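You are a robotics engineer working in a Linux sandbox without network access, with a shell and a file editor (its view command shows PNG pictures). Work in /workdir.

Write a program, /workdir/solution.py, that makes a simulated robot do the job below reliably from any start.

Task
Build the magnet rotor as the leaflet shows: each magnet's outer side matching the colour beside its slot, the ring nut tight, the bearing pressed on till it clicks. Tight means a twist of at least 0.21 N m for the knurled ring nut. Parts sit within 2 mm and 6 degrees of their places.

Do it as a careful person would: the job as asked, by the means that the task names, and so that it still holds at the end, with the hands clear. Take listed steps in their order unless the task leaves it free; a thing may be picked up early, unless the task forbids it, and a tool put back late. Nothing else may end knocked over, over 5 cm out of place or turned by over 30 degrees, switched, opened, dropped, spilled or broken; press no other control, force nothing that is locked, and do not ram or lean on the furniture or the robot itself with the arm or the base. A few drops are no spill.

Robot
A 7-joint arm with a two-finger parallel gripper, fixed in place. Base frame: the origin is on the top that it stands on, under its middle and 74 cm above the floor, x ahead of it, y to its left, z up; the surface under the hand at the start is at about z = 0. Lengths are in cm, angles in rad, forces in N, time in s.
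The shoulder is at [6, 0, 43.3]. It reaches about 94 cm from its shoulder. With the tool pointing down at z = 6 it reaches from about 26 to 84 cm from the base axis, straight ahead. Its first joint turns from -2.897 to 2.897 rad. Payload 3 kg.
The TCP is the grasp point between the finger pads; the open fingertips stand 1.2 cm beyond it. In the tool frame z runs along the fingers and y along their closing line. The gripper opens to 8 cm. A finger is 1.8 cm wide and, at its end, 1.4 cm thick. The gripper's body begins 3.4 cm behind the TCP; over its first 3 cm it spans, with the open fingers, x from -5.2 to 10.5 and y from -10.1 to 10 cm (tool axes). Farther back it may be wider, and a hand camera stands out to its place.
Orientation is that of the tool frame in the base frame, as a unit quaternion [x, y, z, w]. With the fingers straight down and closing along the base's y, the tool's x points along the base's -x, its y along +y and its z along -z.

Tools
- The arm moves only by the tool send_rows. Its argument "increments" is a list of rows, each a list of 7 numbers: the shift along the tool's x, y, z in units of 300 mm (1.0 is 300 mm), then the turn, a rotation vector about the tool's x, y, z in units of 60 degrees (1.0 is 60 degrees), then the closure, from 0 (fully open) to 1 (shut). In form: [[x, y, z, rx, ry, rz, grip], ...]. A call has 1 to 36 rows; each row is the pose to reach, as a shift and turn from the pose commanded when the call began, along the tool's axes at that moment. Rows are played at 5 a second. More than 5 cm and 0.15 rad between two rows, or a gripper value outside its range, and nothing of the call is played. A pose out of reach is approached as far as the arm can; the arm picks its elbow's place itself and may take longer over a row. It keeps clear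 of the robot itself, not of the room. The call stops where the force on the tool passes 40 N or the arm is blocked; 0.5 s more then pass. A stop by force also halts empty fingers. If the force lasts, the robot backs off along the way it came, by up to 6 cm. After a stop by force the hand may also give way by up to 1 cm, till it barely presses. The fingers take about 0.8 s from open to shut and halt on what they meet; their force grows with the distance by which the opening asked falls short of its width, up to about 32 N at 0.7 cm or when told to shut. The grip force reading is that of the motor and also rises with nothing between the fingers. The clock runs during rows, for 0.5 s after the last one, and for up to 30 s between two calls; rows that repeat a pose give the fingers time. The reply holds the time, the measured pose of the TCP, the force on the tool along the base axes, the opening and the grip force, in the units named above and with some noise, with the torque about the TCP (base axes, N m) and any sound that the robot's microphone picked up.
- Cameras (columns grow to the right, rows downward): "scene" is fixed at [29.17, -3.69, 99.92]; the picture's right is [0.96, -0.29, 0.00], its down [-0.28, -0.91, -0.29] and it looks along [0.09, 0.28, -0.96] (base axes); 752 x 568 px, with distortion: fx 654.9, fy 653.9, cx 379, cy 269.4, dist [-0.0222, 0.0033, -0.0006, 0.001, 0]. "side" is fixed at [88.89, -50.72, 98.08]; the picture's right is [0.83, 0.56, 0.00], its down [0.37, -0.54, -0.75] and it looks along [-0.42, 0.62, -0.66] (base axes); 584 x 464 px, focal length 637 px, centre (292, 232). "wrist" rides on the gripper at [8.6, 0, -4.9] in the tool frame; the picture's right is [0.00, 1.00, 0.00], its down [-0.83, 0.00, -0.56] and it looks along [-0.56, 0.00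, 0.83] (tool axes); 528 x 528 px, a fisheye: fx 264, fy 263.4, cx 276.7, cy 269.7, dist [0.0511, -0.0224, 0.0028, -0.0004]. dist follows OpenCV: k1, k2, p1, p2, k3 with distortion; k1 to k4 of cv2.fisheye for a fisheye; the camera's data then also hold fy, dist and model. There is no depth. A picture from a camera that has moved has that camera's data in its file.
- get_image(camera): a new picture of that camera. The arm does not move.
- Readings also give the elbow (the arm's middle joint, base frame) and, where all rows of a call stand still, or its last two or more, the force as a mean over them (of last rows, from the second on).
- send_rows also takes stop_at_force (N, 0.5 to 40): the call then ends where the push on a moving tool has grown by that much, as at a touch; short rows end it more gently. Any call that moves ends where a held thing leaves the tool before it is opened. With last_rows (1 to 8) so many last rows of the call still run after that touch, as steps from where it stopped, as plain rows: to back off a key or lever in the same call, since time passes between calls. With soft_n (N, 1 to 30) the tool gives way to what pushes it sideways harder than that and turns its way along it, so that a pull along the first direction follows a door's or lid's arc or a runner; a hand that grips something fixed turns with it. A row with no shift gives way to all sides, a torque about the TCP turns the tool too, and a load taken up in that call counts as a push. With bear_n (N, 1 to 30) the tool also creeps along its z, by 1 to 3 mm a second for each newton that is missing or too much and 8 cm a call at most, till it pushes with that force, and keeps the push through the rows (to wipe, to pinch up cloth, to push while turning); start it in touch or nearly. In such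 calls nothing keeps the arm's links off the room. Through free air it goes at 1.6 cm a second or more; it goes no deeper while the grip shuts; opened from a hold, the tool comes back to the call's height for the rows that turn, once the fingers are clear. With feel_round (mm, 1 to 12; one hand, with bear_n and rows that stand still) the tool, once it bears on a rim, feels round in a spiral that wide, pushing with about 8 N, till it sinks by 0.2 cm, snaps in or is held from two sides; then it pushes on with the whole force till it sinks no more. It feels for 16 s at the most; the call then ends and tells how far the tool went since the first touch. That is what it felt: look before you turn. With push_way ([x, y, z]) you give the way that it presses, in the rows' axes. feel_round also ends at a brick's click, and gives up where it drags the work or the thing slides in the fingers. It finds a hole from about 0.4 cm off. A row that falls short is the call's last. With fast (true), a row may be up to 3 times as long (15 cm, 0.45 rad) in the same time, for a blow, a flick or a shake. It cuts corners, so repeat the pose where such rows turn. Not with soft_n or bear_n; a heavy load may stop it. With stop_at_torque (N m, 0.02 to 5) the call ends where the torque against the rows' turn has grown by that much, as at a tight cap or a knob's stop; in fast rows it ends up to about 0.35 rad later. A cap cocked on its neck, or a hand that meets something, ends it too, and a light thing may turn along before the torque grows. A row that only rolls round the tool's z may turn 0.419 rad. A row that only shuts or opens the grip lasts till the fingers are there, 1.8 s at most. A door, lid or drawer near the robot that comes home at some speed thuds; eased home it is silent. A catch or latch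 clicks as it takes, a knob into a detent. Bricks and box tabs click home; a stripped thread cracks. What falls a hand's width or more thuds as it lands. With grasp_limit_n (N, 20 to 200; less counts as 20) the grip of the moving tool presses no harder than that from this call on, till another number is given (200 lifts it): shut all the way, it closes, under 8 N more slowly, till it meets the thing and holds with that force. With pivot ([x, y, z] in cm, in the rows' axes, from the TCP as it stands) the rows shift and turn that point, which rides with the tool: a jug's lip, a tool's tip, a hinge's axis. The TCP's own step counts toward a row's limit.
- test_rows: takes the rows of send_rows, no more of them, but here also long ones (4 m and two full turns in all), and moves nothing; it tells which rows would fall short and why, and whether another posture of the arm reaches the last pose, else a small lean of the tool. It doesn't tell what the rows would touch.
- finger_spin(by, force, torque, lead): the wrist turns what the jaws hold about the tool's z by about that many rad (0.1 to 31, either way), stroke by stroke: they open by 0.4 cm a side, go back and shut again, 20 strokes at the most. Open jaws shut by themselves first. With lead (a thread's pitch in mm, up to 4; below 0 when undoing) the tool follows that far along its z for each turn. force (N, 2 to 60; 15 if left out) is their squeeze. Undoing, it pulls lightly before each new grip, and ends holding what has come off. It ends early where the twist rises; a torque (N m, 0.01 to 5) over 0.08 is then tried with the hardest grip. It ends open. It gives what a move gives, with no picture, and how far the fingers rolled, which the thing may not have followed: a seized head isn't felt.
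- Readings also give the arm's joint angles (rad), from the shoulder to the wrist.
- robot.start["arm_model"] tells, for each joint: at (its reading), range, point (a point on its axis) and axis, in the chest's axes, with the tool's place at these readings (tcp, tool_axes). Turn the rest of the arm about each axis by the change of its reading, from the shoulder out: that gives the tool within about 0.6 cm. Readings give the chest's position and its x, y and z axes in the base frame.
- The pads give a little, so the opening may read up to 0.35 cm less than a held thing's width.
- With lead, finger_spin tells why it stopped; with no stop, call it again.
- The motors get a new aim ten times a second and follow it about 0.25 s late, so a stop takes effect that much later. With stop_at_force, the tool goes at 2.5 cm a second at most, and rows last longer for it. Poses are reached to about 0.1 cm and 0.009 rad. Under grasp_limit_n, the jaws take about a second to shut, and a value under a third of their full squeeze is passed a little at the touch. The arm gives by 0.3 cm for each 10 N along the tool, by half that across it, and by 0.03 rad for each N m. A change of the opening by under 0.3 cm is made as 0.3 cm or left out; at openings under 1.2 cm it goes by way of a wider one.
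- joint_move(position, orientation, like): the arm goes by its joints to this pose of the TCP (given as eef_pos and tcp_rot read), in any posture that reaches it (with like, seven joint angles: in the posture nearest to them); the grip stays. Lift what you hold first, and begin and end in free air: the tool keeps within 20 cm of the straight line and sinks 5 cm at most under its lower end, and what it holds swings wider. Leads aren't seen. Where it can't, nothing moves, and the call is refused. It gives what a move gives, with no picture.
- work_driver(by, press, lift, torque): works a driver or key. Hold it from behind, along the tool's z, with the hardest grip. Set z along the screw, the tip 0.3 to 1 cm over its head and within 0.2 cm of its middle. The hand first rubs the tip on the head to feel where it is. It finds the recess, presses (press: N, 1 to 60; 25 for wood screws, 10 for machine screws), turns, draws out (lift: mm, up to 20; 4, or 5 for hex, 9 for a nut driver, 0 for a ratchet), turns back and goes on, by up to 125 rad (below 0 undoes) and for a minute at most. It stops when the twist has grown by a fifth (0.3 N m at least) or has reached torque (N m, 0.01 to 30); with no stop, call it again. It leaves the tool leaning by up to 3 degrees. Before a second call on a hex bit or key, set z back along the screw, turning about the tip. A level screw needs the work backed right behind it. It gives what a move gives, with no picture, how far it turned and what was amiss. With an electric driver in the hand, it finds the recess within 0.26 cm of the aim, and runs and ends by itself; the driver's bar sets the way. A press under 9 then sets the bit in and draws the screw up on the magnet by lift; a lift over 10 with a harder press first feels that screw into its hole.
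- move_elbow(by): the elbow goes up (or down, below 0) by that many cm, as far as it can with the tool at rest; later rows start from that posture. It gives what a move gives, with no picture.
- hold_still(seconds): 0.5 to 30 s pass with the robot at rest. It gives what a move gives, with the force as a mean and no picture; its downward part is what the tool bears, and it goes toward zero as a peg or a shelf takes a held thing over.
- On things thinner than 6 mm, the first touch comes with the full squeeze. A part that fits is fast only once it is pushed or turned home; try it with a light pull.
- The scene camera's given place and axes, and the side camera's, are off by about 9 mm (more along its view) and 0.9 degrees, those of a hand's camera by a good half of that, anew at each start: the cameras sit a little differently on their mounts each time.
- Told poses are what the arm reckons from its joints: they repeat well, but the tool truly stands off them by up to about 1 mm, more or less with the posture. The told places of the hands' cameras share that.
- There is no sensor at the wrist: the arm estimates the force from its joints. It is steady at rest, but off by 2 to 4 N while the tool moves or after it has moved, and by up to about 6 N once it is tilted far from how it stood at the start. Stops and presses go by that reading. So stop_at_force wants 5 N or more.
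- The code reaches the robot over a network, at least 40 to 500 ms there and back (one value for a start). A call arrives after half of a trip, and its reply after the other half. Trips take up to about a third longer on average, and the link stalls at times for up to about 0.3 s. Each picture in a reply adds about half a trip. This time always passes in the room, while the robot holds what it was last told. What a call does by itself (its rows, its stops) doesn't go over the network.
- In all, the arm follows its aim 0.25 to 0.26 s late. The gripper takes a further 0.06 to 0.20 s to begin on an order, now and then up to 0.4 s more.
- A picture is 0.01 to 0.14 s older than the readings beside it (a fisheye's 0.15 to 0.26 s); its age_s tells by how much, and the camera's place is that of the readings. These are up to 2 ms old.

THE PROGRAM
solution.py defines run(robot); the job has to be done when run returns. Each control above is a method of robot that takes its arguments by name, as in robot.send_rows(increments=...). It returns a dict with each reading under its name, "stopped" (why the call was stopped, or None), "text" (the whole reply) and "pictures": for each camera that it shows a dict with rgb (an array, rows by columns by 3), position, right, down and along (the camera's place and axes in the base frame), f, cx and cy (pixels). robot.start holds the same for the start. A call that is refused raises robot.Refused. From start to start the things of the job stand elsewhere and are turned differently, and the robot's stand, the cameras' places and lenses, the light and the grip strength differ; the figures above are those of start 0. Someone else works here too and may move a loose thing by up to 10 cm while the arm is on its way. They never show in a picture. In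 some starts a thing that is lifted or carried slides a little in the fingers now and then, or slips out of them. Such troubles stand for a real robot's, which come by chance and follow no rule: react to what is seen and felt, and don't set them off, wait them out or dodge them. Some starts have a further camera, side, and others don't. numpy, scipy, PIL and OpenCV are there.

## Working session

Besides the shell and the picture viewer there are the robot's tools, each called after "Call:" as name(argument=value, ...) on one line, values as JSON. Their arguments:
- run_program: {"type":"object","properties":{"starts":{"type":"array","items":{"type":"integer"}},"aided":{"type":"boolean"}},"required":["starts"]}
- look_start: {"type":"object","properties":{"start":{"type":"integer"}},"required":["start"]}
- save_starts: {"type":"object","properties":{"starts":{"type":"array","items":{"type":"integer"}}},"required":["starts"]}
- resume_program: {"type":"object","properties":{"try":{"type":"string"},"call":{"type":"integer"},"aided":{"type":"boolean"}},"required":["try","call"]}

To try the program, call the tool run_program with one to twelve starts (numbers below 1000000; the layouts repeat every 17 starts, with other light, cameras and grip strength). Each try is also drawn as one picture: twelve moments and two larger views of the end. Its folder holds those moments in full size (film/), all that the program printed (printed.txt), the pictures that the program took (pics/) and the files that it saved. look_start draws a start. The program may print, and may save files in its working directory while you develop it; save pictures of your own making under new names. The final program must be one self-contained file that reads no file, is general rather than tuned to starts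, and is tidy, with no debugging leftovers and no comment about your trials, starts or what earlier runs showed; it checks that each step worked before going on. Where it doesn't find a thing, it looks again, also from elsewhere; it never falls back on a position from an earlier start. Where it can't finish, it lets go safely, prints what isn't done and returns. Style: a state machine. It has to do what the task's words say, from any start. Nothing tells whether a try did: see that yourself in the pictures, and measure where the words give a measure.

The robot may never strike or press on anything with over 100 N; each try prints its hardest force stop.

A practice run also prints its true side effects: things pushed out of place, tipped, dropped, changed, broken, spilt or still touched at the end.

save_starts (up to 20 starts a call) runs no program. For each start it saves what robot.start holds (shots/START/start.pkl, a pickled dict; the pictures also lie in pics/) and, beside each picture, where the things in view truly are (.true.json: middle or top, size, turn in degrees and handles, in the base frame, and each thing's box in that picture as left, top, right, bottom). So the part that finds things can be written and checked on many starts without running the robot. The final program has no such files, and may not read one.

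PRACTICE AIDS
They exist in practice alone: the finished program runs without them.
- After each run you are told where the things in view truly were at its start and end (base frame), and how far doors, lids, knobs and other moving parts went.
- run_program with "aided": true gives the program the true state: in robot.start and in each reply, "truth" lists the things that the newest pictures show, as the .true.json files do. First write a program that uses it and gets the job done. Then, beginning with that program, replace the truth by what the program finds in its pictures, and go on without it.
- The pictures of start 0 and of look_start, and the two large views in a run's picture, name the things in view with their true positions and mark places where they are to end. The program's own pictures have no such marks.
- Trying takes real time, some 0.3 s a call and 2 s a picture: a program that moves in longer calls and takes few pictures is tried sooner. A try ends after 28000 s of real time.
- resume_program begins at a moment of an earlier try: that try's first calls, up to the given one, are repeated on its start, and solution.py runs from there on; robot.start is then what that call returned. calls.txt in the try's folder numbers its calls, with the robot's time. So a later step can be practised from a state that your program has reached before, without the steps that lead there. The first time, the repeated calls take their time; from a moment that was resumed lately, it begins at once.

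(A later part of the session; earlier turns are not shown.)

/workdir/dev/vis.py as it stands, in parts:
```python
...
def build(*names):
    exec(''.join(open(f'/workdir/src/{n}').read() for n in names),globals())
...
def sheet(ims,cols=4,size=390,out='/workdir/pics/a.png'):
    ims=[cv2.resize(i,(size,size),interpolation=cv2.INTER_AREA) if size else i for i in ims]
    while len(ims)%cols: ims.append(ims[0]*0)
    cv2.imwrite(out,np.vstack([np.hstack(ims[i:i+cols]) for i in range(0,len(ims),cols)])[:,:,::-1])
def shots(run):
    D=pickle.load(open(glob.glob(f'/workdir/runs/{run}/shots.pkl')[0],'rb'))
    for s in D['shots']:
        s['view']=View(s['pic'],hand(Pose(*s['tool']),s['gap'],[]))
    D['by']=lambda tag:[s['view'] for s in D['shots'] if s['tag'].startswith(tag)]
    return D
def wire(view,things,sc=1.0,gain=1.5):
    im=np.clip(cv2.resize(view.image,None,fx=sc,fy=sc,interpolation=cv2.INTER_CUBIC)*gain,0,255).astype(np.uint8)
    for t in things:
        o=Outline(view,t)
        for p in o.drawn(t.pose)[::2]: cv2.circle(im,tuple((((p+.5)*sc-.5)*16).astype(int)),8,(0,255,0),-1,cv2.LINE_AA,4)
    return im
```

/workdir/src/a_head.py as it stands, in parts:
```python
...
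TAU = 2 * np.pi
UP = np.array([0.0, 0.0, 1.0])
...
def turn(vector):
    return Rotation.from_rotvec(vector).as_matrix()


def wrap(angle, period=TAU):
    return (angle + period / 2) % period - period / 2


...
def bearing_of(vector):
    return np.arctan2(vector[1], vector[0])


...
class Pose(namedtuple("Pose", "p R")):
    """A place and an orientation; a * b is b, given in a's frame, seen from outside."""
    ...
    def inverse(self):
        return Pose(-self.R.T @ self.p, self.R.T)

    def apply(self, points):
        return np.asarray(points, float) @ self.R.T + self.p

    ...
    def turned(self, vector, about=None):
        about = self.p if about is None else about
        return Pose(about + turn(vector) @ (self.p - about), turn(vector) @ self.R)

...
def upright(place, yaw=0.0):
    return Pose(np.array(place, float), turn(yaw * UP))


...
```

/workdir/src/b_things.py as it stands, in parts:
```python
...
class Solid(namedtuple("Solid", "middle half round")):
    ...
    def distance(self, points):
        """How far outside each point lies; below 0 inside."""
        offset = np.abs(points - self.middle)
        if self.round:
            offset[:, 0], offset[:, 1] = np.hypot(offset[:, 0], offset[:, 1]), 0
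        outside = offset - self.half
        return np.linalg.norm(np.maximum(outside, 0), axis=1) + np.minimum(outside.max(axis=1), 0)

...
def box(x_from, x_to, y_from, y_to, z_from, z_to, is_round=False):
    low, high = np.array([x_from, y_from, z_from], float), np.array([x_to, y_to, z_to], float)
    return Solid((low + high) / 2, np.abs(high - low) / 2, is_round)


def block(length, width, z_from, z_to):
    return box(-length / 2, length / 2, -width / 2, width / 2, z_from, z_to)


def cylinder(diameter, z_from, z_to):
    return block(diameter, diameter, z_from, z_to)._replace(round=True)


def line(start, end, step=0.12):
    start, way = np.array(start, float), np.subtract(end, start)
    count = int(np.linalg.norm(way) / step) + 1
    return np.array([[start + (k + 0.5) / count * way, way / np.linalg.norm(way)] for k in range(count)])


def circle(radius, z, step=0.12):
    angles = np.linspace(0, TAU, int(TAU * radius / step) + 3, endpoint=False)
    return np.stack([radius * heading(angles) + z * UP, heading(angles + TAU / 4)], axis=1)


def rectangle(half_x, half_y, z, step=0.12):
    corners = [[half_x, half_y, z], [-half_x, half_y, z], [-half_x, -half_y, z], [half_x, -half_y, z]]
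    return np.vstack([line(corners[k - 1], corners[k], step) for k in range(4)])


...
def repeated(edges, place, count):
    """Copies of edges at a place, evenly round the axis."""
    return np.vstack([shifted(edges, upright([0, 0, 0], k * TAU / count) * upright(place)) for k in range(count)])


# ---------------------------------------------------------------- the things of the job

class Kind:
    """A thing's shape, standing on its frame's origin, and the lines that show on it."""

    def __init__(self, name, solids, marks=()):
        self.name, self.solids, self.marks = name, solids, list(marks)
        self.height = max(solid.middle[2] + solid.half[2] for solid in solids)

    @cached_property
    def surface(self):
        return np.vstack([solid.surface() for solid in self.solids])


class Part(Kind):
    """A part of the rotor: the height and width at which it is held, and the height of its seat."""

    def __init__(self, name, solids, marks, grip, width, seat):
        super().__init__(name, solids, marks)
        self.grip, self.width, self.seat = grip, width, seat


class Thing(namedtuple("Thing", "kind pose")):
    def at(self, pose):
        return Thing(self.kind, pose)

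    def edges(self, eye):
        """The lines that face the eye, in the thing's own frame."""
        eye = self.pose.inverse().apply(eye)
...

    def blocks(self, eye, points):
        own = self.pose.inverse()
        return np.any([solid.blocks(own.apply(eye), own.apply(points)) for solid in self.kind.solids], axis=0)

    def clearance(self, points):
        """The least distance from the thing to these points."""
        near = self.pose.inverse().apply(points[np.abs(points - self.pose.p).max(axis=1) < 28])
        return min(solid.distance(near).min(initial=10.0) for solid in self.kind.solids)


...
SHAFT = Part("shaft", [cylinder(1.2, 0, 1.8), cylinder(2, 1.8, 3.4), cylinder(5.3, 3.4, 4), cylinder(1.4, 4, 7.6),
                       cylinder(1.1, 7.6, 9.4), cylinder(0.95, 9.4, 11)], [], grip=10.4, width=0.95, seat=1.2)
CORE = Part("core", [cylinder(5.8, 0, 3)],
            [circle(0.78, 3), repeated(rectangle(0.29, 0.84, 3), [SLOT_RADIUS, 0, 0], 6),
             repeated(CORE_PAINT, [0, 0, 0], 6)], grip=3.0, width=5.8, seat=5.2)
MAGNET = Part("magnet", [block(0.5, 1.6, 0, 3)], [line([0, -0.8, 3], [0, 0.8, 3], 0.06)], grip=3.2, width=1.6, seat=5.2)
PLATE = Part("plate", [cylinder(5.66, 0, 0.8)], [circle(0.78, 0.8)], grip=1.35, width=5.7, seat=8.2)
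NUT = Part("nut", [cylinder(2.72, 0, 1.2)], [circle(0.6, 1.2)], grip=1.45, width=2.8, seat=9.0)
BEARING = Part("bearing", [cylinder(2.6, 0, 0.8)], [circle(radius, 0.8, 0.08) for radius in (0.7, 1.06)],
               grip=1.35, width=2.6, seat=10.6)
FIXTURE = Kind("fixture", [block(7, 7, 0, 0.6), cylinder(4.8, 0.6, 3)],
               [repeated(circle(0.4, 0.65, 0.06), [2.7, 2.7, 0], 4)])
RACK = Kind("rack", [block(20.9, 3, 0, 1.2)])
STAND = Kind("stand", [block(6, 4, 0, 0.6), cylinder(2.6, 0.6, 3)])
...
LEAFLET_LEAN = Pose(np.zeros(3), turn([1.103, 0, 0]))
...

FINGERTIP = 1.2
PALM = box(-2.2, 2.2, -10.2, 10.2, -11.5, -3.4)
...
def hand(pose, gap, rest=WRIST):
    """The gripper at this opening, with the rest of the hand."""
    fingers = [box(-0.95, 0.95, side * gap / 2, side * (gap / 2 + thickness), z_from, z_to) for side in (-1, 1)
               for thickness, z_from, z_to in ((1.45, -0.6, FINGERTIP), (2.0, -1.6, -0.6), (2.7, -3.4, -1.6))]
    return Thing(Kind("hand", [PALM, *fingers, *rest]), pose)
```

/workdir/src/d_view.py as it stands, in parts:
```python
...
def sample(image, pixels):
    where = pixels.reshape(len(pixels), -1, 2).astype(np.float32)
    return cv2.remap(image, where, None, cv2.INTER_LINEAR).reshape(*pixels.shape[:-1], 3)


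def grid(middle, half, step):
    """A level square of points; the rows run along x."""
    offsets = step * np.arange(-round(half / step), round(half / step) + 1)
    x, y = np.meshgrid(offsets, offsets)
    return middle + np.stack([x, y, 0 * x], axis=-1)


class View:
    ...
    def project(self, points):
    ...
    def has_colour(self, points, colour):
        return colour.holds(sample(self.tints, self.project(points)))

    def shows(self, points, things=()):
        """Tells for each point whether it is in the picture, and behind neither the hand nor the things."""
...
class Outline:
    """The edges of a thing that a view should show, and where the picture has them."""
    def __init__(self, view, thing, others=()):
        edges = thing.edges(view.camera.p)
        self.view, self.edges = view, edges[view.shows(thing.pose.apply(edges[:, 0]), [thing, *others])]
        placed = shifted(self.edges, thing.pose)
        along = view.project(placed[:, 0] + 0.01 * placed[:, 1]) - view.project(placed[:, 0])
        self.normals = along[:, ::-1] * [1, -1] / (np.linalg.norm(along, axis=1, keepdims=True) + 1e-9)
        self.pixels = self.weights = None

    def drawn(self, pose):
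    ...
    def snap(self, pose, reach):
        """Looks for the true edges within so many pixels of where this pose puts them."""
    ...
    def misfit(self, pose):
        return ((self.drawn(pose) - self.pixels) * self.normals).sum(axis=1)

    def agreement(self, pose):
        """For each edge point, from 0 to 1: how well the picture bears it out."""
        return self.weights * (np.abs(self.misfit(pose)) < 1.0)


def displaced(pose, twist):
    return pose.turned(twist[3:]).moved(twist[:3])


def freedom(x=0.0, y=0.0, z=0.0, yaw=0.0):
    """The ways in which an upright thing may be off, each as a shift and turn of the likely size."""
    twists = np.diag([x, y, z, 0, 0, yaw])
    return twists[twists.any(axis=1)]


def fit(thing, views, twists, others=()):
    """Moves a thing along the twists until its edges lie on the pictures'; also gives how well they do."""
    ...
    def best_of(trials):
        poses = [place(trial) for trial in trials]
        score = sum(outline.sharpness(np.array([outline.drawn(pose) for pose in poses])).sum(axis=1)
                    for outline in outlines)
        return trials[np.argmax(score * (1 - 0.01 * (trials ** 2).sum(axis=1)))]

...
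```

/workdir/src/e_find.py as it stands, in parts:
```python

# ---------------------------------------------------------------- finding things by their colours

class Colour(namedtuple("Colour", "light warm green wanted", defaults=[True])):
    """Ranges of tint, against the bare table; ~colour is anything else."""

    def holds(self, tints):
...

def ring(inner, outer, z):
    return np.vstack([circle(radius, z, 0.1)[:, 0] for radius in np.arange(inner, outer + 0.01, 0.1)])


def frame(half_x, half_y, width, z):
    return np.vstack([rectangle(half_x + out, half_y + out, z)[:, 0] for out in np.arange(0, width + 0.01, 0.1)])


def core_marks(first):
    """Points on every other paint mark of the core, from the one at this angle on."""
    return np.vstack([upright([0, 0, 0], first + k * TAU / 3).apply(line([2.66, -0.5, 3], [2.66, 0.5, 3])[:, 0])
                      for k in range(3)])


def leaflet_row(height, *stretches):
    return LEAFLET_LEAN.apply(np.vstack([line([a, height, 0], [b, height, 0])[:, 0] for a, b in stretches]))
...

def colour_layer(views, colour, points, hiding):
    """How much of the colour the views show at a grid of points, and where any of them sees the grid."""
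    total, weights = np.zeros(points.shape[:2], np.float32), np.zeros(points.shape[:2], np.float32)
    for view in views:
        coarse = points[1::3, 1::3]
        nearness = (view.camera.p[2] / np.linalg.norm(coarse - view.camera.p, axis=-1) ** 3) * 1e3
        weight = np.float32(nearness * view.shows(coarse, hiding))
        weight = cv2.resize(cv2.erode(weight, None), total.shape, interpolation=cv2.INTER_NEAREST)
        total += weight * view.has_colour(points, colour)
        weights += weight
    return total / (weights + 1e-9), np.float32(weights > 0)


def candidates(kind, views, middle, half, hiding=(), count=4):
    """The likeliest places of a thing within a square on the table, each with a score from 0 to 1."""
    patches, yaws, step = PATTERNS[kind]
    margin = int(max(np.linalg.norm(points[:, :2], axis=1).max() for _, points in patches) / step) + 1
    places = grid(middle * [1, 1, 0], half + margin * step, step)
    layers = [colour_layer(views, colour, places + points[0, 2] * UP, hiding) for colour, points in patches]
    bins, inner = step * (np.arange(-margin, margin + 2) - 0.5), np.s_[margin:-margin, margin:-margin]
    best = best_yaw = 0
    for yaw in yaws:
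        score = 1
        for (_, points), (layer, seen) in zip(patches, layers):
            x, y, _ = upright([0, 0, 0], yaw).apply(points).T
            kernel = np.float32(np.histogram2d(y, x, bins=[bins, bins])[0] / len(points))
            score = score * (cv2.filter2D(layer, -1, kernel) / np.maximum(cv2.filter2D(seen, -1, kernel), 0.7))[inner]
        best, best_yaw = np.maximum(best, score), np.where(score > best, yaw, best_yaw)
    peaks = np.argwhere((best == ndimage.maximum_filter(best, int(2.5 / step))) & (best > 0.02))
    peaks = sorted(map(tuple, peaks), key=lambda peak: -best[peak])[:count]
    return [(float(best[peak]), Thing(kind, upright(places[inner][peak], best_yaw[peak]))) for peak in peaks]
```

View /workdir/pics/a.png

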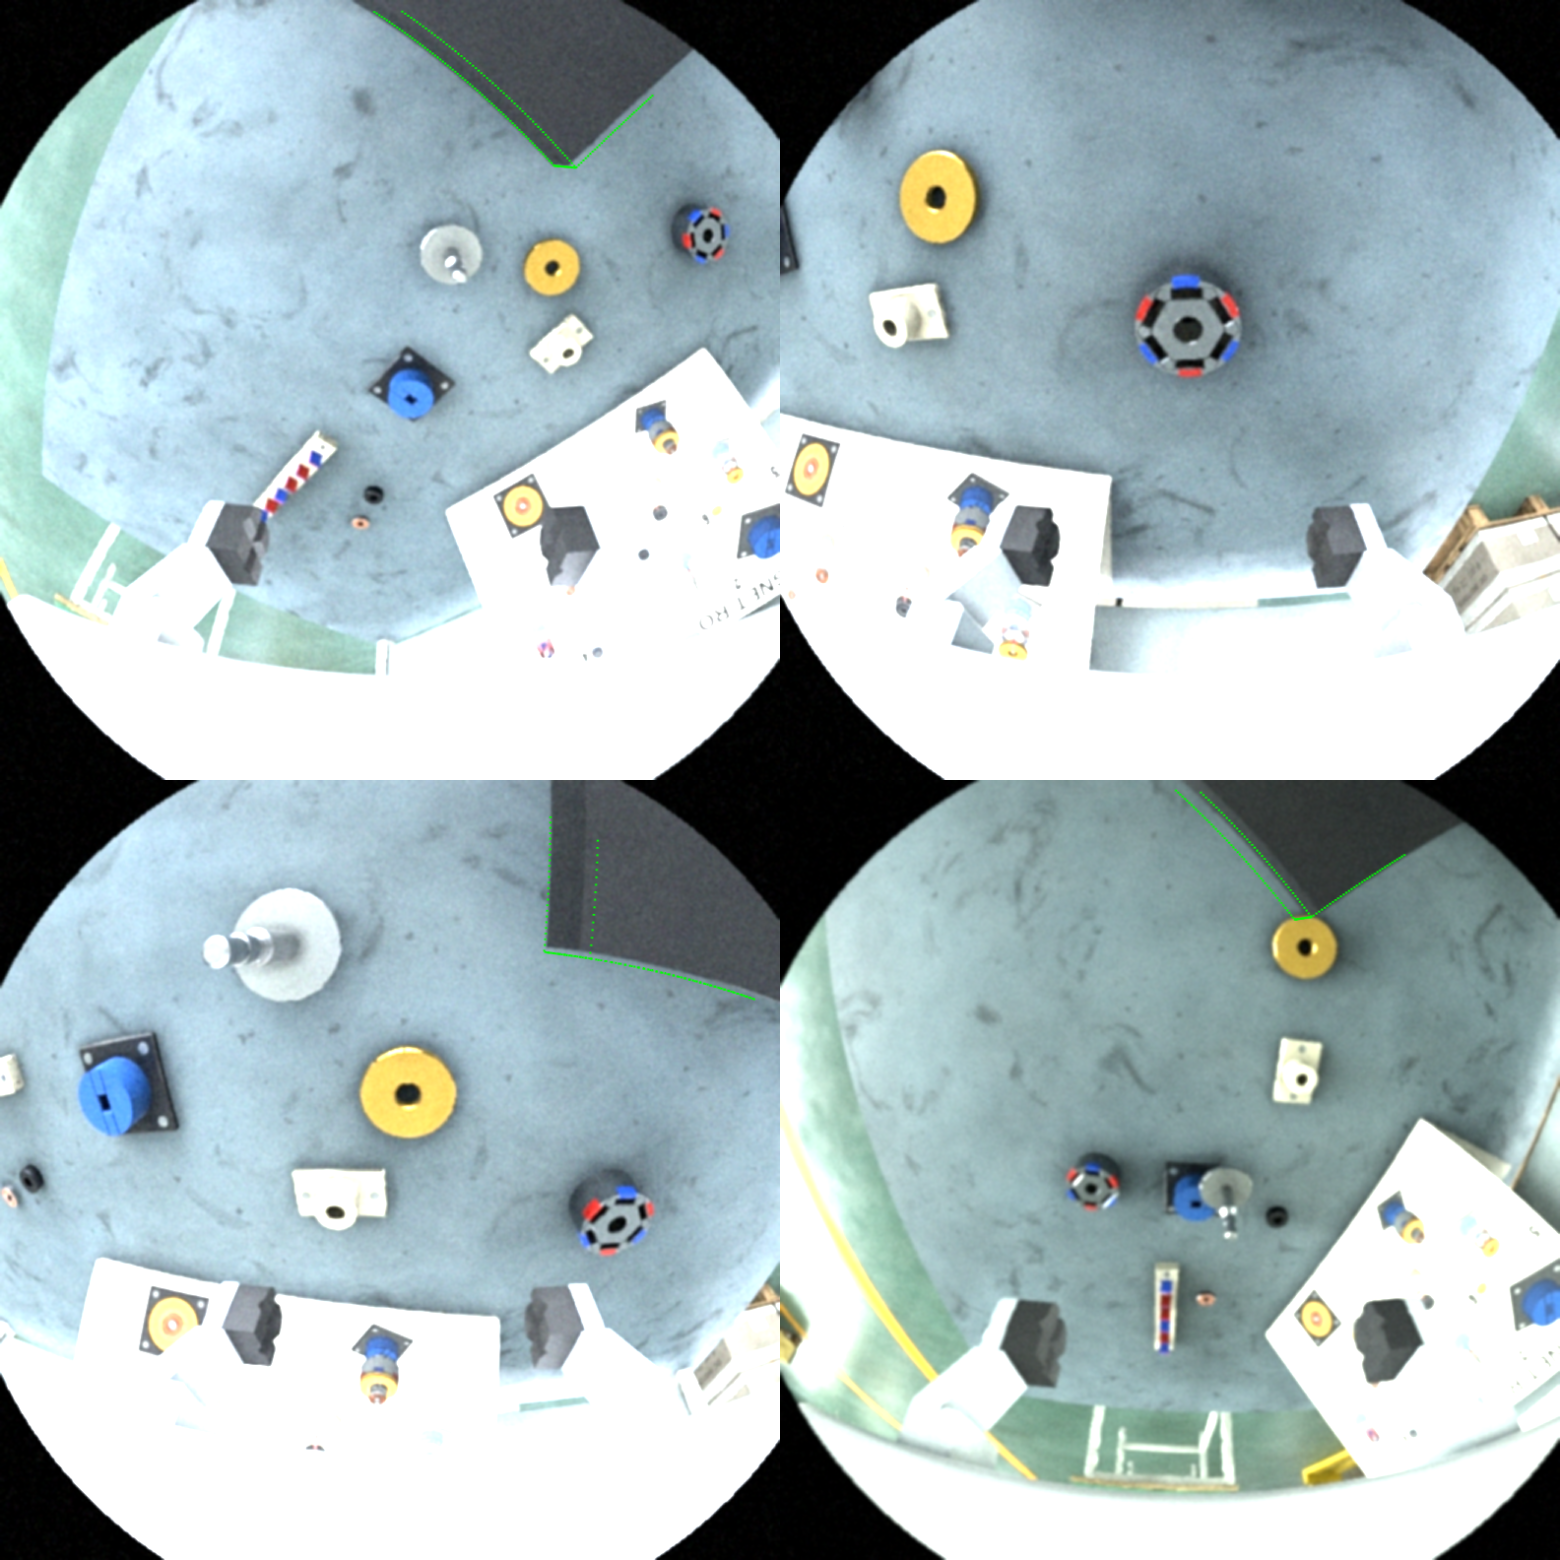

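```bash
cd /workdir; cat >> src/d_view.py <<'E'


def fit_mount(fixture, sightings, others=()):
    """How the camera truly sits on the hand, from views paired with where each puts the fixture.

    Gives the correction of the camera's pose, the fixture, and how well the pictures bear them out.
    """
    def unpack(values):
        mount = displaced(upright([0, 0, 0]), values[:6] * [0.5, 0.5, 0.5, 0.01, 0.01, 0.01])
        for view, _ in sightings:
            view.camera = view.told * mount
        return mount, displaced(fixture.pose, values[6:] @ freedom(x=2, y=2, yaw=0.1))

    def misfits(values):
        pose = unpack(values)[1]
        return np.concatenate([outline.weights * outline.misfit(pose) for outline in outlines] + [0.3 * values])

    values = np.zeros(9)
    for loss, reach in (("soft_l1", 2.5), ("cauchy", 2.5), ("cauchy", 1.5)):
        outlines = [Outline(view, seen, others) for view, seen in sightings]
        for outline, (_, seen) in zip(outlines, sightings):
            outline.snap(seen.pose, reach)
        values = least_squares(misfits, values, loss=loss, f_scale=0.5).x
        mount, pose = unpack(values)
        sightings = [(view, fixture.at(pose)) for view, _ in sightings]
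    return mount, fixture.at(pose), float(np.concatenate([outline.agreement(pose) for outline in outlines]).mean())
E
cat >> dev/vis.py <<'E'
def true_things(D):
    o={}
    mags=sorted([t for t in D['truth'] if 'magnet' in t['name']],key=lambda t:np.hypot(*t['centre'][:2]))
    c=np.array(mags[0]['centre']); P=upright([c[0],c[1],0],bearing_of(np.array(mags[-1]['centre'])-c))
    o={'fixture':Thing(FIXTURE,P*upright([-15,3,0])),'rack':Thing(RACK,P*upright([8,0,0])),'stand':Thing(STAND,P*upright([-30,9,0]))}
    K={'shaft':SHAFT,'core':CORE,'plate':PLATE,'nut':NUT,'bearing':BEARING}
    for i,t in enumerate(mags): o[f'magnet{i}']=Thing(MAGNET,upright([*t['centre'][:2],0.4],np.radians(t['yaw'])))
    for t in D['truth']:
        n=t['name'].split()[-1]; p=upright([*t['centre'][:2],t['foot_top_z'][0]],np.radians(t['yaw']))
        if n=='leaflet': o[n]=Thing(LEAFLET,p*upright([0,-9.65,0])*LEAFLET_LEAN)
        if n in K: o[n]=Thing(K[n],p)
    return o
def calib(D,views,F):
    S=[]
    for v in views:
        v.camera=v.told
        c=candidates(FIXTURE,[v],F.pose.p,3)
        if c:
            t,q=fit(c[0][1].at(upright(c[0][1].pose.p,F.pose.yaw)),[v],freedom(0.25,0.25,yaw=0.03))
            if q>0.3: S.append((v,t))
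    m,f,q=fit_mount(F,S)
    for s in D['shots']: s['view'].camera=s['view'].told*m
    return m,f,q,len(S)
E
cat > dev/t5.py <<'E'
exec(open('/workdir/dev/vis.py').read()); build('a_head.py','b_things.py','d_view.py','e_find.py')
np.set_printoptions(precision=3,suppress=True,linewidth=200)
for run in sys.argv[1:]:
    D=shots(run); T=true_things(D); by=D['by']; low=[s['view'] for s in D['shots'] if s['tag']=='low']
    for name,views in (('high',by('high')),('low',low),('high+low',by('high')+low),('all',by('high')+by('low'))):
        t0=time.time(); m,f,q,n=calib(D,views,T['fixture'])
        print(run,name,n,m.p,Rotation.from_matrix(m.R).as_rotvec()*1e3,(f.pose.p-T['fixture'].pose.p)[:2],round(q,2),round(time.time()-t0,1))
    for key in ('shaft','core','magnet0','magnet5','plate','nut','bearing'):
        if not by(key): continue
        g,h=by(key); t=T[key]; others=[u for k,u in T.items() if k!=key]; fr=dict(x=0.1,y=0.1,yaw=0.03*(key[0] in'cm'))
        a,qa=fit(t,[g],freedom(**fr),others); b,qb=fit(t,[h],freedom(**fr),others); c,qc=fit(t,[g,h],freedom(z=0.3,**fr),others)
        R=h.hand.pose.R
        print(f'  {key:8}',(a.pose.p-t.pose.p)[:2]@R[:2,:2],(b.pose.p-t.pose.p)[:2]@R[:2,:2],'z',round(c.pose.p[2]-t.pose.p[2],3),round(qa,2),round(qb,2))
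E
python3 dev/t5.py 012_start0 012_start15
```

```text
012_start0 high 5 [ 0.405  0.258 -0.655] [ 3.747 -9.83  -0.354] [-0.052 -0.033] 0.87 1.1
012_start0 low 4 [ 0.211  0.082 -0.577] [-3.546 -4.502 -0.068] [-0.006 -0.029] 0.89 1.0
012_start0 high+low 9 [ 0.241  0.282 -0.592] [ 4.366 -6.052  1.26 ] [-0.02  -0.029] 0.87 1.5
012_start0 all 11 [ 0.249  0.282 -0.581] [ 4.501 -6.231  1.073] [-0.023 -0.03 ] 0.86 2.1
  shaft    [ 0.076 -0.003] [ 0.095 -0.025] z -0.071 0.69 0.61
  core     [0.143 0.013] [0.107 0.032] z 0.035 0.78 0.61
  magnet0  [ 0.06  -0.055] [ 0.087 -0.045] z -0.097 0.81 0.83
  magnet5  [ 0.063 -0.013] [-0.183 -0.03 ] z -0.019 0.92 0.84
  plate    [0.045 0.004] [ 0.102 -0.012] z -0.093 0.84 0.72
  nut      [0.069 0.009] [0.127 0.002] z -0.214 0.77 0.61
  bearing  [ 0.068 -0.107] [ 0.078 -0.08 ] z -0.023 0.77 0.78
012_start15 high 5 [ 0.081 -0.026  0.124] [ -0.118 -20.129 -12.244] [ 0.082 -0.013] 0.64 1.1
012_start15 low 4 [-0.61  -0.359  0.246] [-14.194  -1.503  -2.303] [ 0.067 -0.043] 0.62 0.9
012_start15 high+low 9 [-0.503  0.022  0.224] [ 1.916 -6.259 -4.154] [ 0.076 -0.03 ] 0.61 1.5
012_start15 all 9 [-0.503  0.022  0.224] [ 1.916 -6.259 -4.154] [ 0.076 -0.03 ] 0.61 1.5
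  shaft    [ 0.078 -0.015] [0.031 0.001] z 0.192 0.55 0.56
  core     [0.042 0.024] [0.059 0.063] z -0.002 0.61 0.51
  magnet0  [ 0.035 -0.072] [ 0.132 -0.015] z -0.191 0.69 0.85
  magnet5  [0.079 0.099] [0.115 0.108] z -0.202 0.88 0.81
  nut      [0.02  0.001] [ 0.058 -0.072] z -0.268 0.59 0.46
  bearing  [-0.023  0.037] [0.025 0.028] z -0.066 0.68 0.82
```

```bash
cd /workdir; cat > dev/t6.py <<'E'
exec(open('/workdir/dev/vis.py').read()); build('a_head.py','b_things.py','d_view.py','e_find.py')
np.set_printoptions(precision=2,suppress=True,linewidth=200)
ims=[]
for run in ('012_start0','012_start15'):
    D=shots(run); T=true_things(D); by=D['by']
    m,f,q,n=calib(D,by('high')+by('low'),T['fixture'])
    allv=[s['view'] for s in D['shots']]
    for z0,z1 in ((9.99,10),(6,10),(7,10),(6.5,10)):
        t=Thing(Kind('p',[box(-19,14.5,-12.5,21.5,z0,z1)]),upright([0,0,0]))
        t,q=fit(t,allv,freedom(0.2,0.2,0.1)); print(run,z0,t.pose.p,round(q,2))
    t,q=fit(T['leaflet'],allv,freedom(0.2,0.2,0.1,0.01)); print('leaflet',t.pose.p-T['leaflet'].pose.p,q)
    if run=='012_start0':
        ims+= [wire(v,[t],1.5,1.2) for v in (by('high')[1],by('high')[3])]
        v=by('plate gate')[0]; S=T['stand']
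        def ortho(v,P,half,z,n=390):
            g=P.apply(grid(np.array([0,0,z]),half,2*half/n)[::-1].reshape(-1,3)).reshape(n+1,n+1,3); im=np.clip(sample(v.image,v.project(g))*1.2,0,255).astype(np.uint8)[:n,:n].copy()
            for u in np.arange(-half,half+.01,0.5):
                x=int((u+half)/2/half*n); cv2.line(im,(x,0),(x,14 if u%1==0 else 6),(255,255,0)); cv2.line(im,(0,x),(14 if u%1==0 else 6,x),(255,255,0))
            return im
        a=[ortho(v,S.pose,4,z) for v,z in ((by('plate gate')[0],0.6),(by('plate gate')[0],3.0),(by('shaft gate')[0],0.6),(by('shaft gate')[0],3))]
        ims.append(np.vstack([np.hstack(a[:2]),np.hstack(a[2:])]))
        ims.append(wire(by('plate hover')[0],[S,T['plate']],1.5,1.2))
sheet(ims,2,780)
E
python3 dev/t6.py
```

```text
012_start0 9.99 [0.23 0.03 0.22] 0.85
012_start0 6 [0.   0.01 0.24] 0.59
012_start0 7 [ 0.24  0.01 -0.05] 0.7
012_start0 6.5 [0.2  0.01 0.27] 0.84
leaflet [-0.03  0.08  0.03] 0.867789260207272
012_start15 9.99 [0.26 0.04 0.18] 0.58
012_start15 6 [ 0.31 -0.05  0.8 ] 0.58
012_start15 7 [0.33 0.06 0.07] 0.49
012_start15 6.5 [ 0.28 -0.01  0.27] 0.65
leaflet [-0.05 -0.08  0.13] 0.7658731834874911
```

View /workdir/pics/a.png

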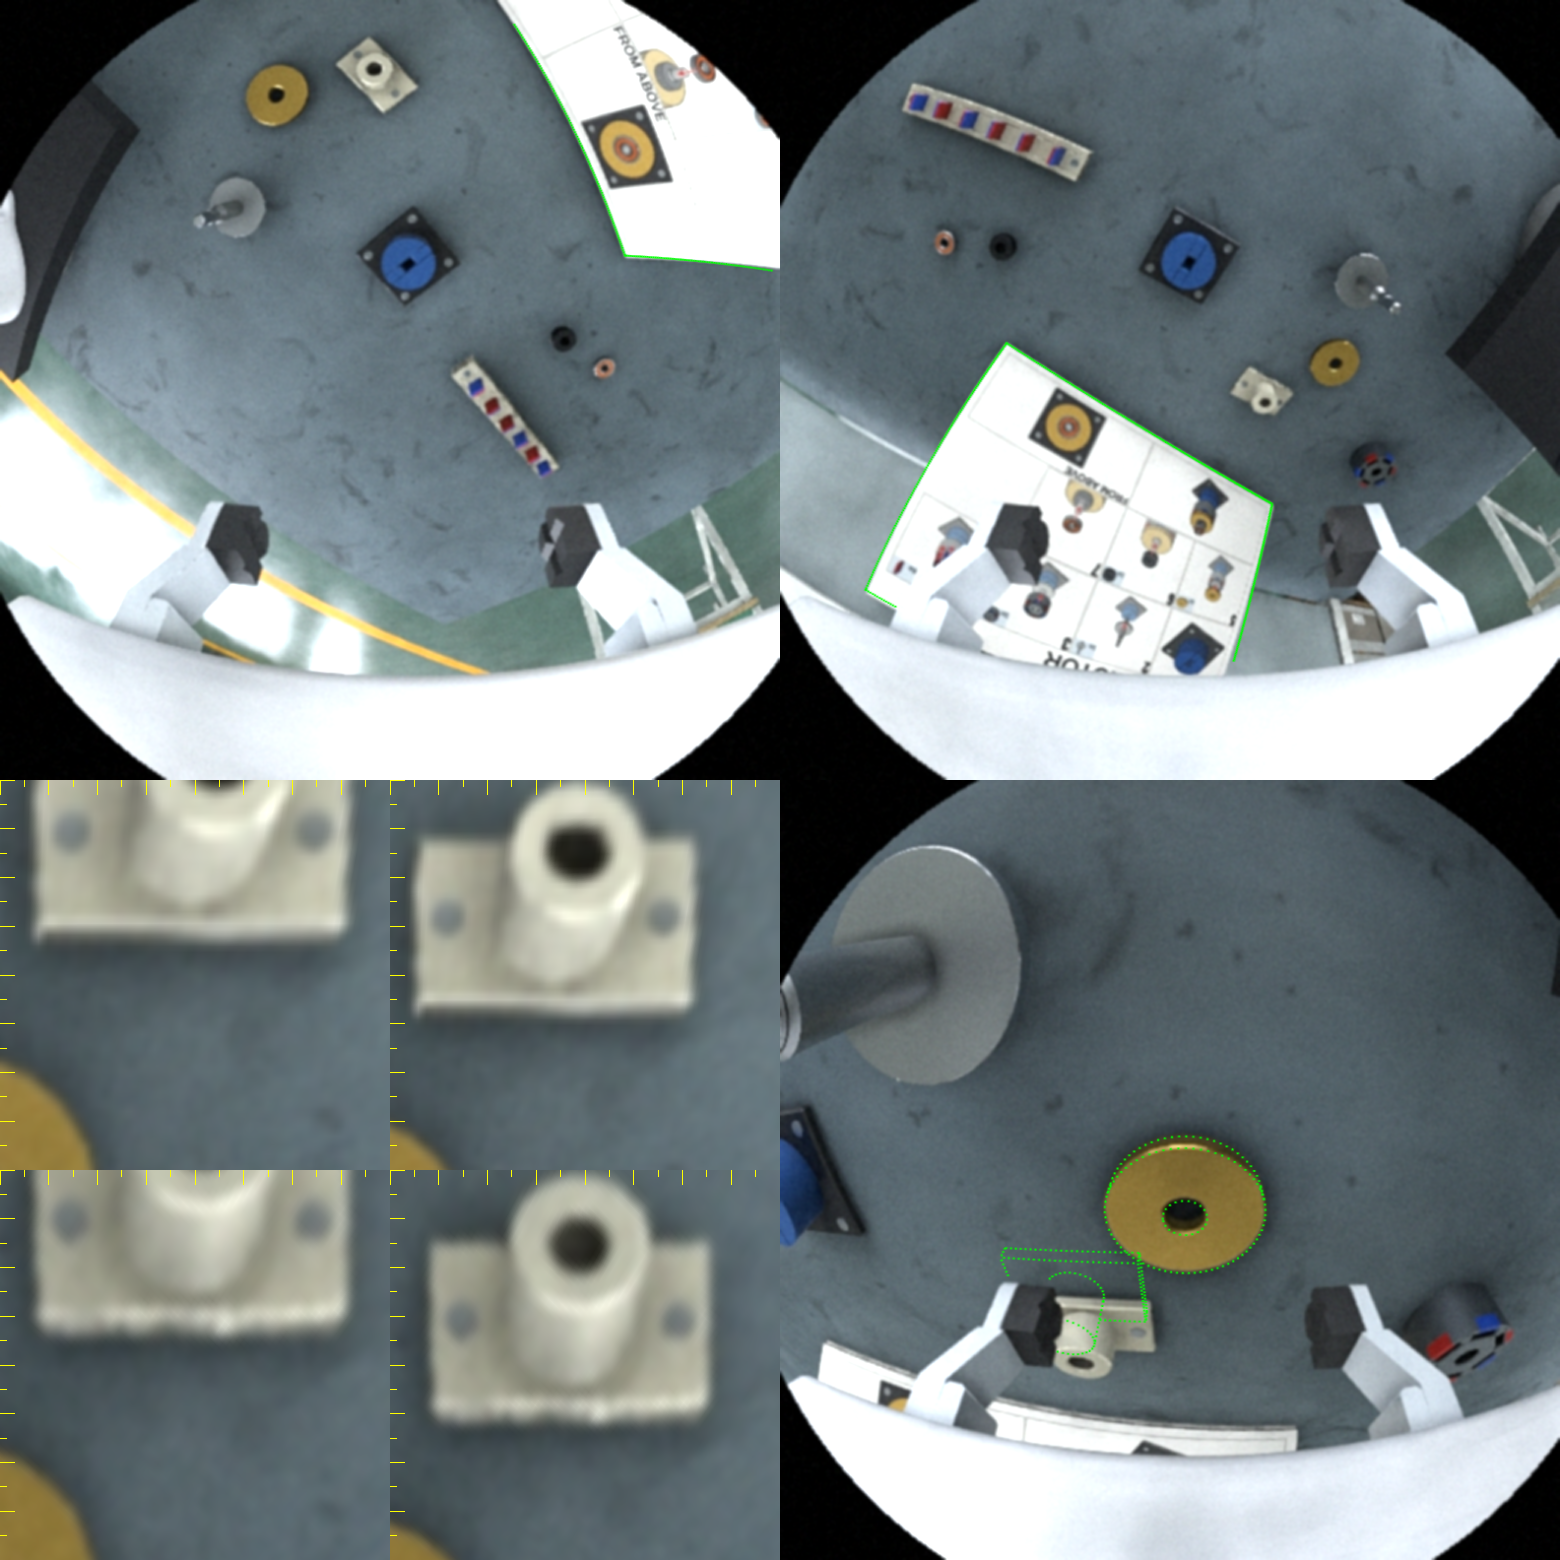

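```bash
cd /workdir/src
python3 - <<'E'
s=open('b_things.py').read()
shapes=s[:s.index('# ---------------------------------------------------------------- the things of the job')].rstrip('\n')+'\n'
open('b_shapes.py','w').write(shapes+'''

def ring(inner, outer, z):
    """Points on a level ring."""
    return np.vstack([circle(radius, z, 0.15)[:, 0] for radius in np.arange(inner, outer + 0.01, 0.15)])


def frame(half_x, half_y, width, z):
    """Points on a level frame round a rectangle."""
    return np.vstack([rectangle(half_x + out, half_y + out, z)[:, 0] for out in np.arange(0, width + 0.01, 0.15)])


def lattice(x, y, z):
    return np.stack(np.meshgrid(x, y, z), axis=-1).reshape(-1, 3)
''')
open('b_things.py','w').write('''

# ---------------------------------------------------------------- the things of the job

class Colour(namedtuple("Colour", "light warm green wanted", defaults=[True])):
    """Ranges of tint against the bare table; ~colour is anything else."""

    def holds(self, tints):
        low, high = np.array(self[:3]).T
        return ((tints > low) & (tints < high)).all(axis=-1) == self.wanted

    def __invert__(self):
        return self._replace(wanted=False)


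TABLE = Colour((-0.5, 0.3), (-0.15, 0.07), (-0.09, 0.09))
STEEL = Colour((-0.45, 0.8), (0.055, 0.22), (-0.08, 0.05))
BLACK = Colour((-4, -0.52), (-0.35, 0.45), (-0.25, 0.2))
BRASS = Colour((-0.7, 1.1), (0.55, 1.8), (0.08, 0.5))
ORANGE = Colour((-0.35, 0.8), (0.36, 2.2), (-0.28, 0.06))
RED = Colour((-1.3, 0.7), (0.35, 2.8), (-1.2, -0.17))
BLUE = Colour((-1.3, 0.7), (-2.2, -0.33), (-0.45, 0.12))
BEIGE = Colour((0.15, 1.0), (0.19, 0.45), (-0.08, 0.07))
PAPER = Colour((0.55, 2.5), (-0.1, 0.33), (-0.12, 0.1))


class Kind:
    """A thing's shape, standing on its frame's origin, with the lines and the coloured patches that show on it.

    It looks the same again after a turn by period; 0 is for round things.
    """

    def __init__(self, name, solids, marks=(), patches=(), period=0.0):
        self.name, self.solids, self.marks, self.patches, self.period = name, solids, list(marks), patches, period
        self.height = max(solid.middle[2] + solid.half[2] for solid in solids)

    @cached_property
    def surface(self):
        return np.vstack([solid.surface() for solid in self.solids])


class Part(Kind):
    """A part of the rotor: where it is gripped, how wide it is there, and the heights of its foot when it
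    first meets the rotor, when it has slid on, and when it is home."""

    def __init__(self, name, grip, width, heights, **looks):
        super().__init__(name, **looks)
        self.grip, self.width = grip, width
        self.entry, self.rest, self.seat = heights


class Thing(namedtuple("Thing", "kind pose")):
    def at(self, pose):
        return Thing(self.kind, pose)

    def edges(self, eye):
        """The lines that face the eye, in the thing's own frame."""
        eye = self.pose.inverse().apply(eye)
        return np.vstack([solid.edges(eye) for solid in self.kind.solids] + self.kind.marks)

    def blocks(self, eye, points):
        own = self.pose.inverse()
        eye, points = own.apply(eye), own.apply(points)
        return np.any([solid.blocks(eye, points) for solid in self.kind.solids], axis=0)

    def clearance(self, points):
        """The least distance from the thing to these points."""
        near = self.pose.inverse().apply(points[np.abs(points - self.pose.p).max(axis=1) < 28])
        return min(solid.distance(near).min(initial=10.0) for solid in self.kind.solids)


def surface_of(things):
    return np.vstack([thing.pose.apply(thing.kind.surface) for thing in things])


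def core_paint(side):
    """Points on the three red paint marks of the core, or for side -1 on the blue ones."""
    return repeated(line([0, -0.5, 3], [0, 0.5, 3]), [side * 2.66, 0, 0], 3)[:, 0]


def magnet_paint(side):
    """Points on the red half of a magnet, or for side -1 on the blue half."""
    across = np.linspace(-0.6, 0.6, 7)
    return np.vstack([lattice(side * np.array([0.09, 0.13, 0.17]), across, 3),
                      lattice(side * 0.25, across, np.linspace(0.3, 2.8, 6))])


def leaflet_row(height, *stretches):
    return LEAFLET_LEAN.apply(np.vstack([line([a, height, 0], [b, height, 0], 0.3)[:, 0] for a, b in stretches]))


SLOT_RADIUS = 2.05
RACK_POCKETS = [upright([3.2 * (k - 2.5), 0, 0.4]) for k in range(6)]
LEAFLET_LEAN = Pose(np.zeros(3), turn([1.103, 0, 0]))

SHAFT = Part(
    "shaft", grip=10.4, width=0.95, heights=(3.0, 1.2, 1.2),
    solids=[cylinder(1.2, 0, 1.8), cylinder(2, 1.8, 3.4), cylinder(5.3, 3.4, 4), cylinder(1.4, 4, 7.6),
            cylinder(1.1, 7.6, 9.4), cylinder(0.95, 9.4, 11)],
    patches=[(STEEL, ring(1, 2.4, 4)), (~STEEL, ring(2.9, 3.3, 4)), (~BLACK, ring(1.8, 2.4, 4))])
CORE = Part(
    "core", grip=3.0, width=5.8, heights=(12.2, 5.2, 5.2), period=TAU / 3, solids=[cylinder(5.8, 0, 3)],
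    marks=[circle(0.78, 3), repeated(rectangle(0.29, 0.84, 3), [SLOT_RADIUS, 0, 0], 6),
           repeated(rectangle(0.23, 0.67, 3), [2.65, 0, 0], 6)],
    patches=[(RED, core_paint(1)), (BLUE, core_paint(-1)), (~BLUE, ring(1, 1.6, 3))])
MAGNET = Part(
    "magnet", grip=3.2, width=1.6, heights=(8.2, 5.2, 5.2), period=TAU, solids=[block(0.5, 1.6, 0, 3)],
    marks=[line([0, -0.8, 3], [0, 0.8, 3], 0.06)], patches=[(RED, magnet_paint(1)), (BLUE, magnet_paint(-1))])
PLATE = Part(
    "plate", grip=1.35, width=5.7, heights=(12.2, 8.2, 8.2), solids=[cylinder(5.66, 0, 0.8)],
    marks=[circle(0.78, 0.8)], patches=[(BRASS, ring(1.1, 2.6, 0.8)), (~BRASS, ring(3.2, 3.7, 0.8))])
NUT = Part(
    "ring nut", grip=1.45, width=2.8, heights=(12.2, 9.6, 9.0), solids=[cylinder(2.72, 0, 1.2)],
    marks=[circle(0.6, 1.2)], patches=[(BLACK, ring(0.15, 1.2, 1.2)), (~BLACK, ring(2, 2.3, 0.6))])
BEARING = Part(
    "bearing", grip=1.35, width=2.6, heights=(12.2, 10.7, 10.6), solids=[cylinder(2.6, 0, 0.8)],
    marks=[circle(0.7, 0.8, 0.08), circle(1.06, 0.8, 0.08)],
    patches=[(ORANGE, ring(0.8, 0.95, 0.8)), (~ORANGE, ring(1.4, 1.85, 0.8)), (~RED, ring(1.4, 1.85, 0.8))])
ORDER = [SHAFT, CORE, *[MAGNET] * 6, PLATE, NUT, BEARING]

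FIXTURE = Kind(
    "fixture", [block(7, 7, 0, 0.6), cylinder(4.8, 0.6, 3)], [repeated(circle(0.4, 0.65, 0.06), [2.7, 2.7, 0], 4)],
    [(BLUE, ring(0.9, 2.2, 3)), (BLACK, frame(2.7, 2.7, 0.6, 0.6)), (TABLE, frame(4.2, 4.2, 0.8, 0))], TAU / 4)
RACK = Kind("rack", [block(20.9, 3, 0, 1.2)], period=TAU / 2,
            patches=[(BEIGE, frame(9.9, 0.95, 0.3, 1.2)), (~BEIGE, frame(11, 2.1, 0.5, 1.2))])
STAND = Kind("stand", [block(6.4, 4, 0, 0.6), cylinder(2.8, 0.6, 2.6)], period=TAU / 2,
             patches=[(BEIGE, frame(2.2, 1.2, 0.6, 0.6)), (~BEIGE, frame(3.7, 2.5, 0.5, 0.6))])
LEAFLET = Kind("leaflet", [box(-21, 21, 0, 29.7, -0.2, 0)])
LEAFLET_FOOT = Kind(
    "leaflet", [box(-21, 21, 0, 0.1, 0, 0.1)], period=TAU,
    patches=[(TABLE, lattice(np.arange(-21, 21, 0.3), [-1.0, -1.7], 0)),
             (~PAPER, leaflet_row(1.5, (-23.5, -21.5), (21.5, 23.5))),
             *((PAPER, leaflet_row(height, (-20.5, 20.5))) for height in (0.9, 3, 9, 16))])
PLATFORM = Thing(Kind("platform", [box(-19, 14.8, -12.6, 21.6, 6.6, 10.25)]), upright([0, 0, 0]))

'''+s[s.index('FINGERTIP = 1.2'):])

s=open('d_view.py').read()
s=s.replace('''        self.pixels = self.weights = None
''','''        self.pixels = self.weights = None
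''')
s=s.replace('''def displaced(pose, twist):''','''def likeness(thing, views, others=(), poses=None):
    """From 0 to 1: how well the views show a thing's colours, at its pose or at each of several near it."""
    score, placings = 1.0, [thing.pose] if poses is None else poses
    for colour, points in thing.kind.patches:
        hits, count = 0.0, 0
        for view in views:
            shown = points[view.shows(thing.pose.apply(points), [thing, *others])]
            if len(shown):
                hits += view.has_colour(np.array([pose.apply(shown) for pose in placings]), colour).sum(axis=1)
                count += len(shown)
        score = score * (hits / count if count else np.full(len(placings), 0.7))
    return float(score[0]) if poses is None else score


def displaced(pose, twist):''')
s=s.replace('''        return trials[np.argmax(score * (1 - 0.01 * (trials ** 2).sum(axis=1)))]''','''        score *= 1 + likeness(thing, views, others, poses)
        return trials[np.argmax(score * (1 - 0.01 * (trials ** 2).sum(axis=1)))]''')
open('d_view.py','w').write(s)

s=open('e_find.py').read()
open('e_find.py','w').write('''

# ---------------------------------------------------------------- finding things

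'''+s[s.index('def colour_layer'):s.index('def candidates')]+'''def candidates(kind, views, middle, half, hiding=(), count=3):
    """The places within a square on the table that have a thing's colours, each with a score from 0 to 1."""
    reach = max(np.linalg.norm(points[:, :2], axis=1).max() for _, points in kind.patches)
    step = 0.2 if reach < 4 else 0.3 if reach < 15 else 0.7
    margin = int(reach / step) + 1
    places = grid(middle * [1, 1, 0], half + margin * step, step)
    layers = [colour_layer(views, colour, places + points[0, 2] * UP, hiding) for colour, points in kind.patches]
    bins, inner = step * (np.arange(-margin, margin + 2) - 0.5), np.s_[margin:-margin, margin:-margin]
    best = best_yaw = 0
    for yaw in np.linspace(0, kind.period, int(kind.period * reach / (2 * step)) + 1, endpoint=False):
        score = 1
        for (_, points), (layer, seen) in zip(kind.patches, layers):
            x, y, _ = upright([0, 0, 0], yaw).apply(points).T
            kernel = np.float32(np.histogram2d(y, x, bins=[bins, bins])[0] / len(points))
            score = score * (cv2.filter2D(layer, -1, kernel) / np.maximum(cv2.filter2D(seen, -1, kernel), 0.6))[inner]
        best, best_yaw = np.maximum(best, score), np.where(score > best, yaw, best_yaw)
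    best = cv2.GaussianBlur(best, (3, 3), 0.5)
    peaks = np.argwhere((best == ndimage.maximum_filter(best, int(3 / step))) & (best > 0.08))
    peaks = sorted(map(tuple, peaks), key=lambda peak: -best[peak])[:count]
    return [(float(best[peak]), Thing(kind, upright(places[inner][peak], best_yaw[peak]))) for peak in peaks]


def sightings(kind, views, middle, half, hiding=()):
    """Things of this kind that both colours and edges speak for, the likeliest first, each with a score."""
    found = []
    for score, thing in candidates(kind, views, middle, half, hiding):
        spread, yaw, z = 0.25, 0.06 * (kind.period > 0), 0.4 * (isinstance(kind, Part) and len(views) > 1)
        if kind is LEAFLET_FOOT:
            thing, spread, yaw = Thing(LEAFLET, thing.pose * LEAFLET_LEAN), 0.6, 0.03
        nearest = sorted(views, key=lambda view: (not view.shows(thing.pose.apply([[0, 0, 1]]))[0],
                                                  np.linalg.norm(view.camera.p - thing.pose.p)))[:4]
        thing, quality = fit(thing, nearest, freedom(spread, spread, z, yaw), hiding)
        found.append((score * quality, thing))
    return sorted(found, key=lambda sighting: -sighting[0])
''')
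E
sed -i 's/P\*upright(\[-30,9,0\])/P*upright([-30,12,0])/' ../dev/vis.py ../dev/d1.py
cat >> ../dev/vis.py <<'E'
VISION=('a_head.py','b_shapes.py','b_things.py','d_view.py','e_find.py')
E
cat > ../dev/t7.py <<'E'
exec(open('/workdir/dev/vis.py').read()); build(*VISION)
np.set_printoptions(precision=2,suppress=True,linewidth=200)
for run in sys.argv[1:]:
    D=shots(run); T=true_things(D); by=D['by']; low=[s['view'] for s in D['shots'] if s['tag']=='low']; F=T['fixture'].pose.p
    hid=[PLATFORM]
    for kind in (LEAFLET_FOOT,FIXTURE,None,RACK,CORE,PLATE,STAND,SHAFT,BEARING,NUT):
        if kind is None: calib(D,by('high')+low,T['fixture']); continue
        t0=time.time(); views=by('high')+(low if kind not in(LEAFLET_FOOT,FIXTURE) else [])
        S=sightings(kind,views,F,45 if kind is not FIXTURE else 6,hid); t=T[kind.name.split()[-1]]
        print(run,kind.name,[round(s,2) for s,_ in S],S[0][1].pose.p-t.pose.p,round(np.degrees(wrap(S[0][1].pose.yaw-t.pose.yaw,kind.period or 1e-9)),1),round(likeness(S[0][1],views,hid),2),round(time.time()-t0,1))
        hid.append(S[0][1])
        if kind is RACK:
            M=[Thing(MAGNET,S[0][1].pose*p) for p in RACK_POCKETS]
            print([[round(likeness(m.at(m.pose.turned(a*UP)),views,hid+[u for u in M if u is not m]),2) for a in(0,np.pi)] for m in M]); hid+=M
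E
python3 ../dev/t7.py 012_start0 012_start15
```

```text
Traceback (most recent call last):
  File "/workdir/src/../dev/t7.py", line 10, in <module>
    print(run,kind.name,[round(s,2) for s,_ in S],S[0][1].pose.p-t.pose.p,round(np.degrees(wrap(S[0][1].pose.yaw-t.pose.yaw,kind.period or 1e-9)),1),round(likeness(S[0][1],views,hid),2),round(time.time()-t0,1))
                                                                                                                                                           ~~~~~~~~^^^^^^^^^^^^^^^^^^^
  File "<string>", line 470, in likeness
TypeError: 'float' object is not subscriptable
```

```bash
cd /workdir; python3 - <<'E'
s=open('src/d_view.py').read()
s=s.replace('''    score, placings = 1.0, [thing.pose] if poses is None else poses
''','''    placings = [thing.pose] if poses is None else poses
    score = np.ones(len(placings))
''').replace("score = score * (hits / count if count else np.full(len(placings), 0.7))","score *= hits / count if count else 0.7")
open('src/d_view.py','w').write(s)
E
python3 dev/t7.py 012_start0 012_start15
```

```text
012_start0 leaflet [0.32, 0.06, 0.04] [-0.32 -0.05  0.  ] -0.0 1.0 5.2
012_start0 fixture [0.41] [-0.   -0.07  0.  ] 0.3 0.69 1.8
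012_start0 rack [0.53, 0.16, 0.09] [ 0.11 -0.07  0.  ] -0.0 0.74 7.4
[[0.11, 0.0], [0.0, 0.0], [0.0, 0.04], [0.17, 0.0], [0.0, 0.02], [0.0, 0.0]]
012_start0 core [0.61, 0.03, 0.02] [-0.05 -0.14  0.01] 0.6 0.79 5.3
012_start0 plate [0.78] [ 0.16 -0.15  0.06] 0.0 0.99 2.7
012_start0 stand [0.63, 0.01, 0.01] [ 0.03 -0.15  0.  ] -0.5 0.95 3.9
012_start0 shaft [0.64, 0.13, 0.13] [ 0.04 -0.09 -0.07] -0.0 0.99 5.6
012_start0 bearing [0.55, 0.06, 0.05] [-0.1  -0.12 -0.02] 0.0 0.99 5.8
012_start0 ring nut [0.7, 0.21, 0.2] [-0.04 -0.04 -0.06] -0.0 0.97 3.9
012_start15 leaflet [0.2, 0.08, 0.07] [-0.32  0.36  0.  ] 1.5 1.0 5.3
012_start15 fixture [0.08] [-0.4   0.51  0.  ] 38.6 0.25 1.9
012_start15 rack [0.51, 0.08, 0.06] [0.12 0.07 0.  ] 0.0 0.74 7.2
[[0.06, 0.0], [0.0, 0.0], [0.0, 0.01], [0.09, 0.0], [0.0, 0.02], [0.0, 0.0]]
012_start15 core [0.62, 0.01] [0.   0.03 0.  ] -0.0 0.95 4.8
012_start15 plate [0.69] [ 0.12 -0.04 -0.2 ] 0.0 0.95 2.9
012_start15 stand [0.55, 0.04, 0.04] [ 0.19 -0.06  0.  ] -1.8 0.94 3.8
012_start15 shaft [0.48, 0.11, 0.08] [ 0.05  0.02 -0.12] 0.0 0.98 5.2
012_start15 bearing [0.5, 0.08, 0.07] [ 0.01 -0.09 -0.02] -0.0 0.98 5.4
012_start15 ring nut [0.62, 0.29, 0.16] [ 0.01 -0.05 -0.16] -0.0 0.98 4.2
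```

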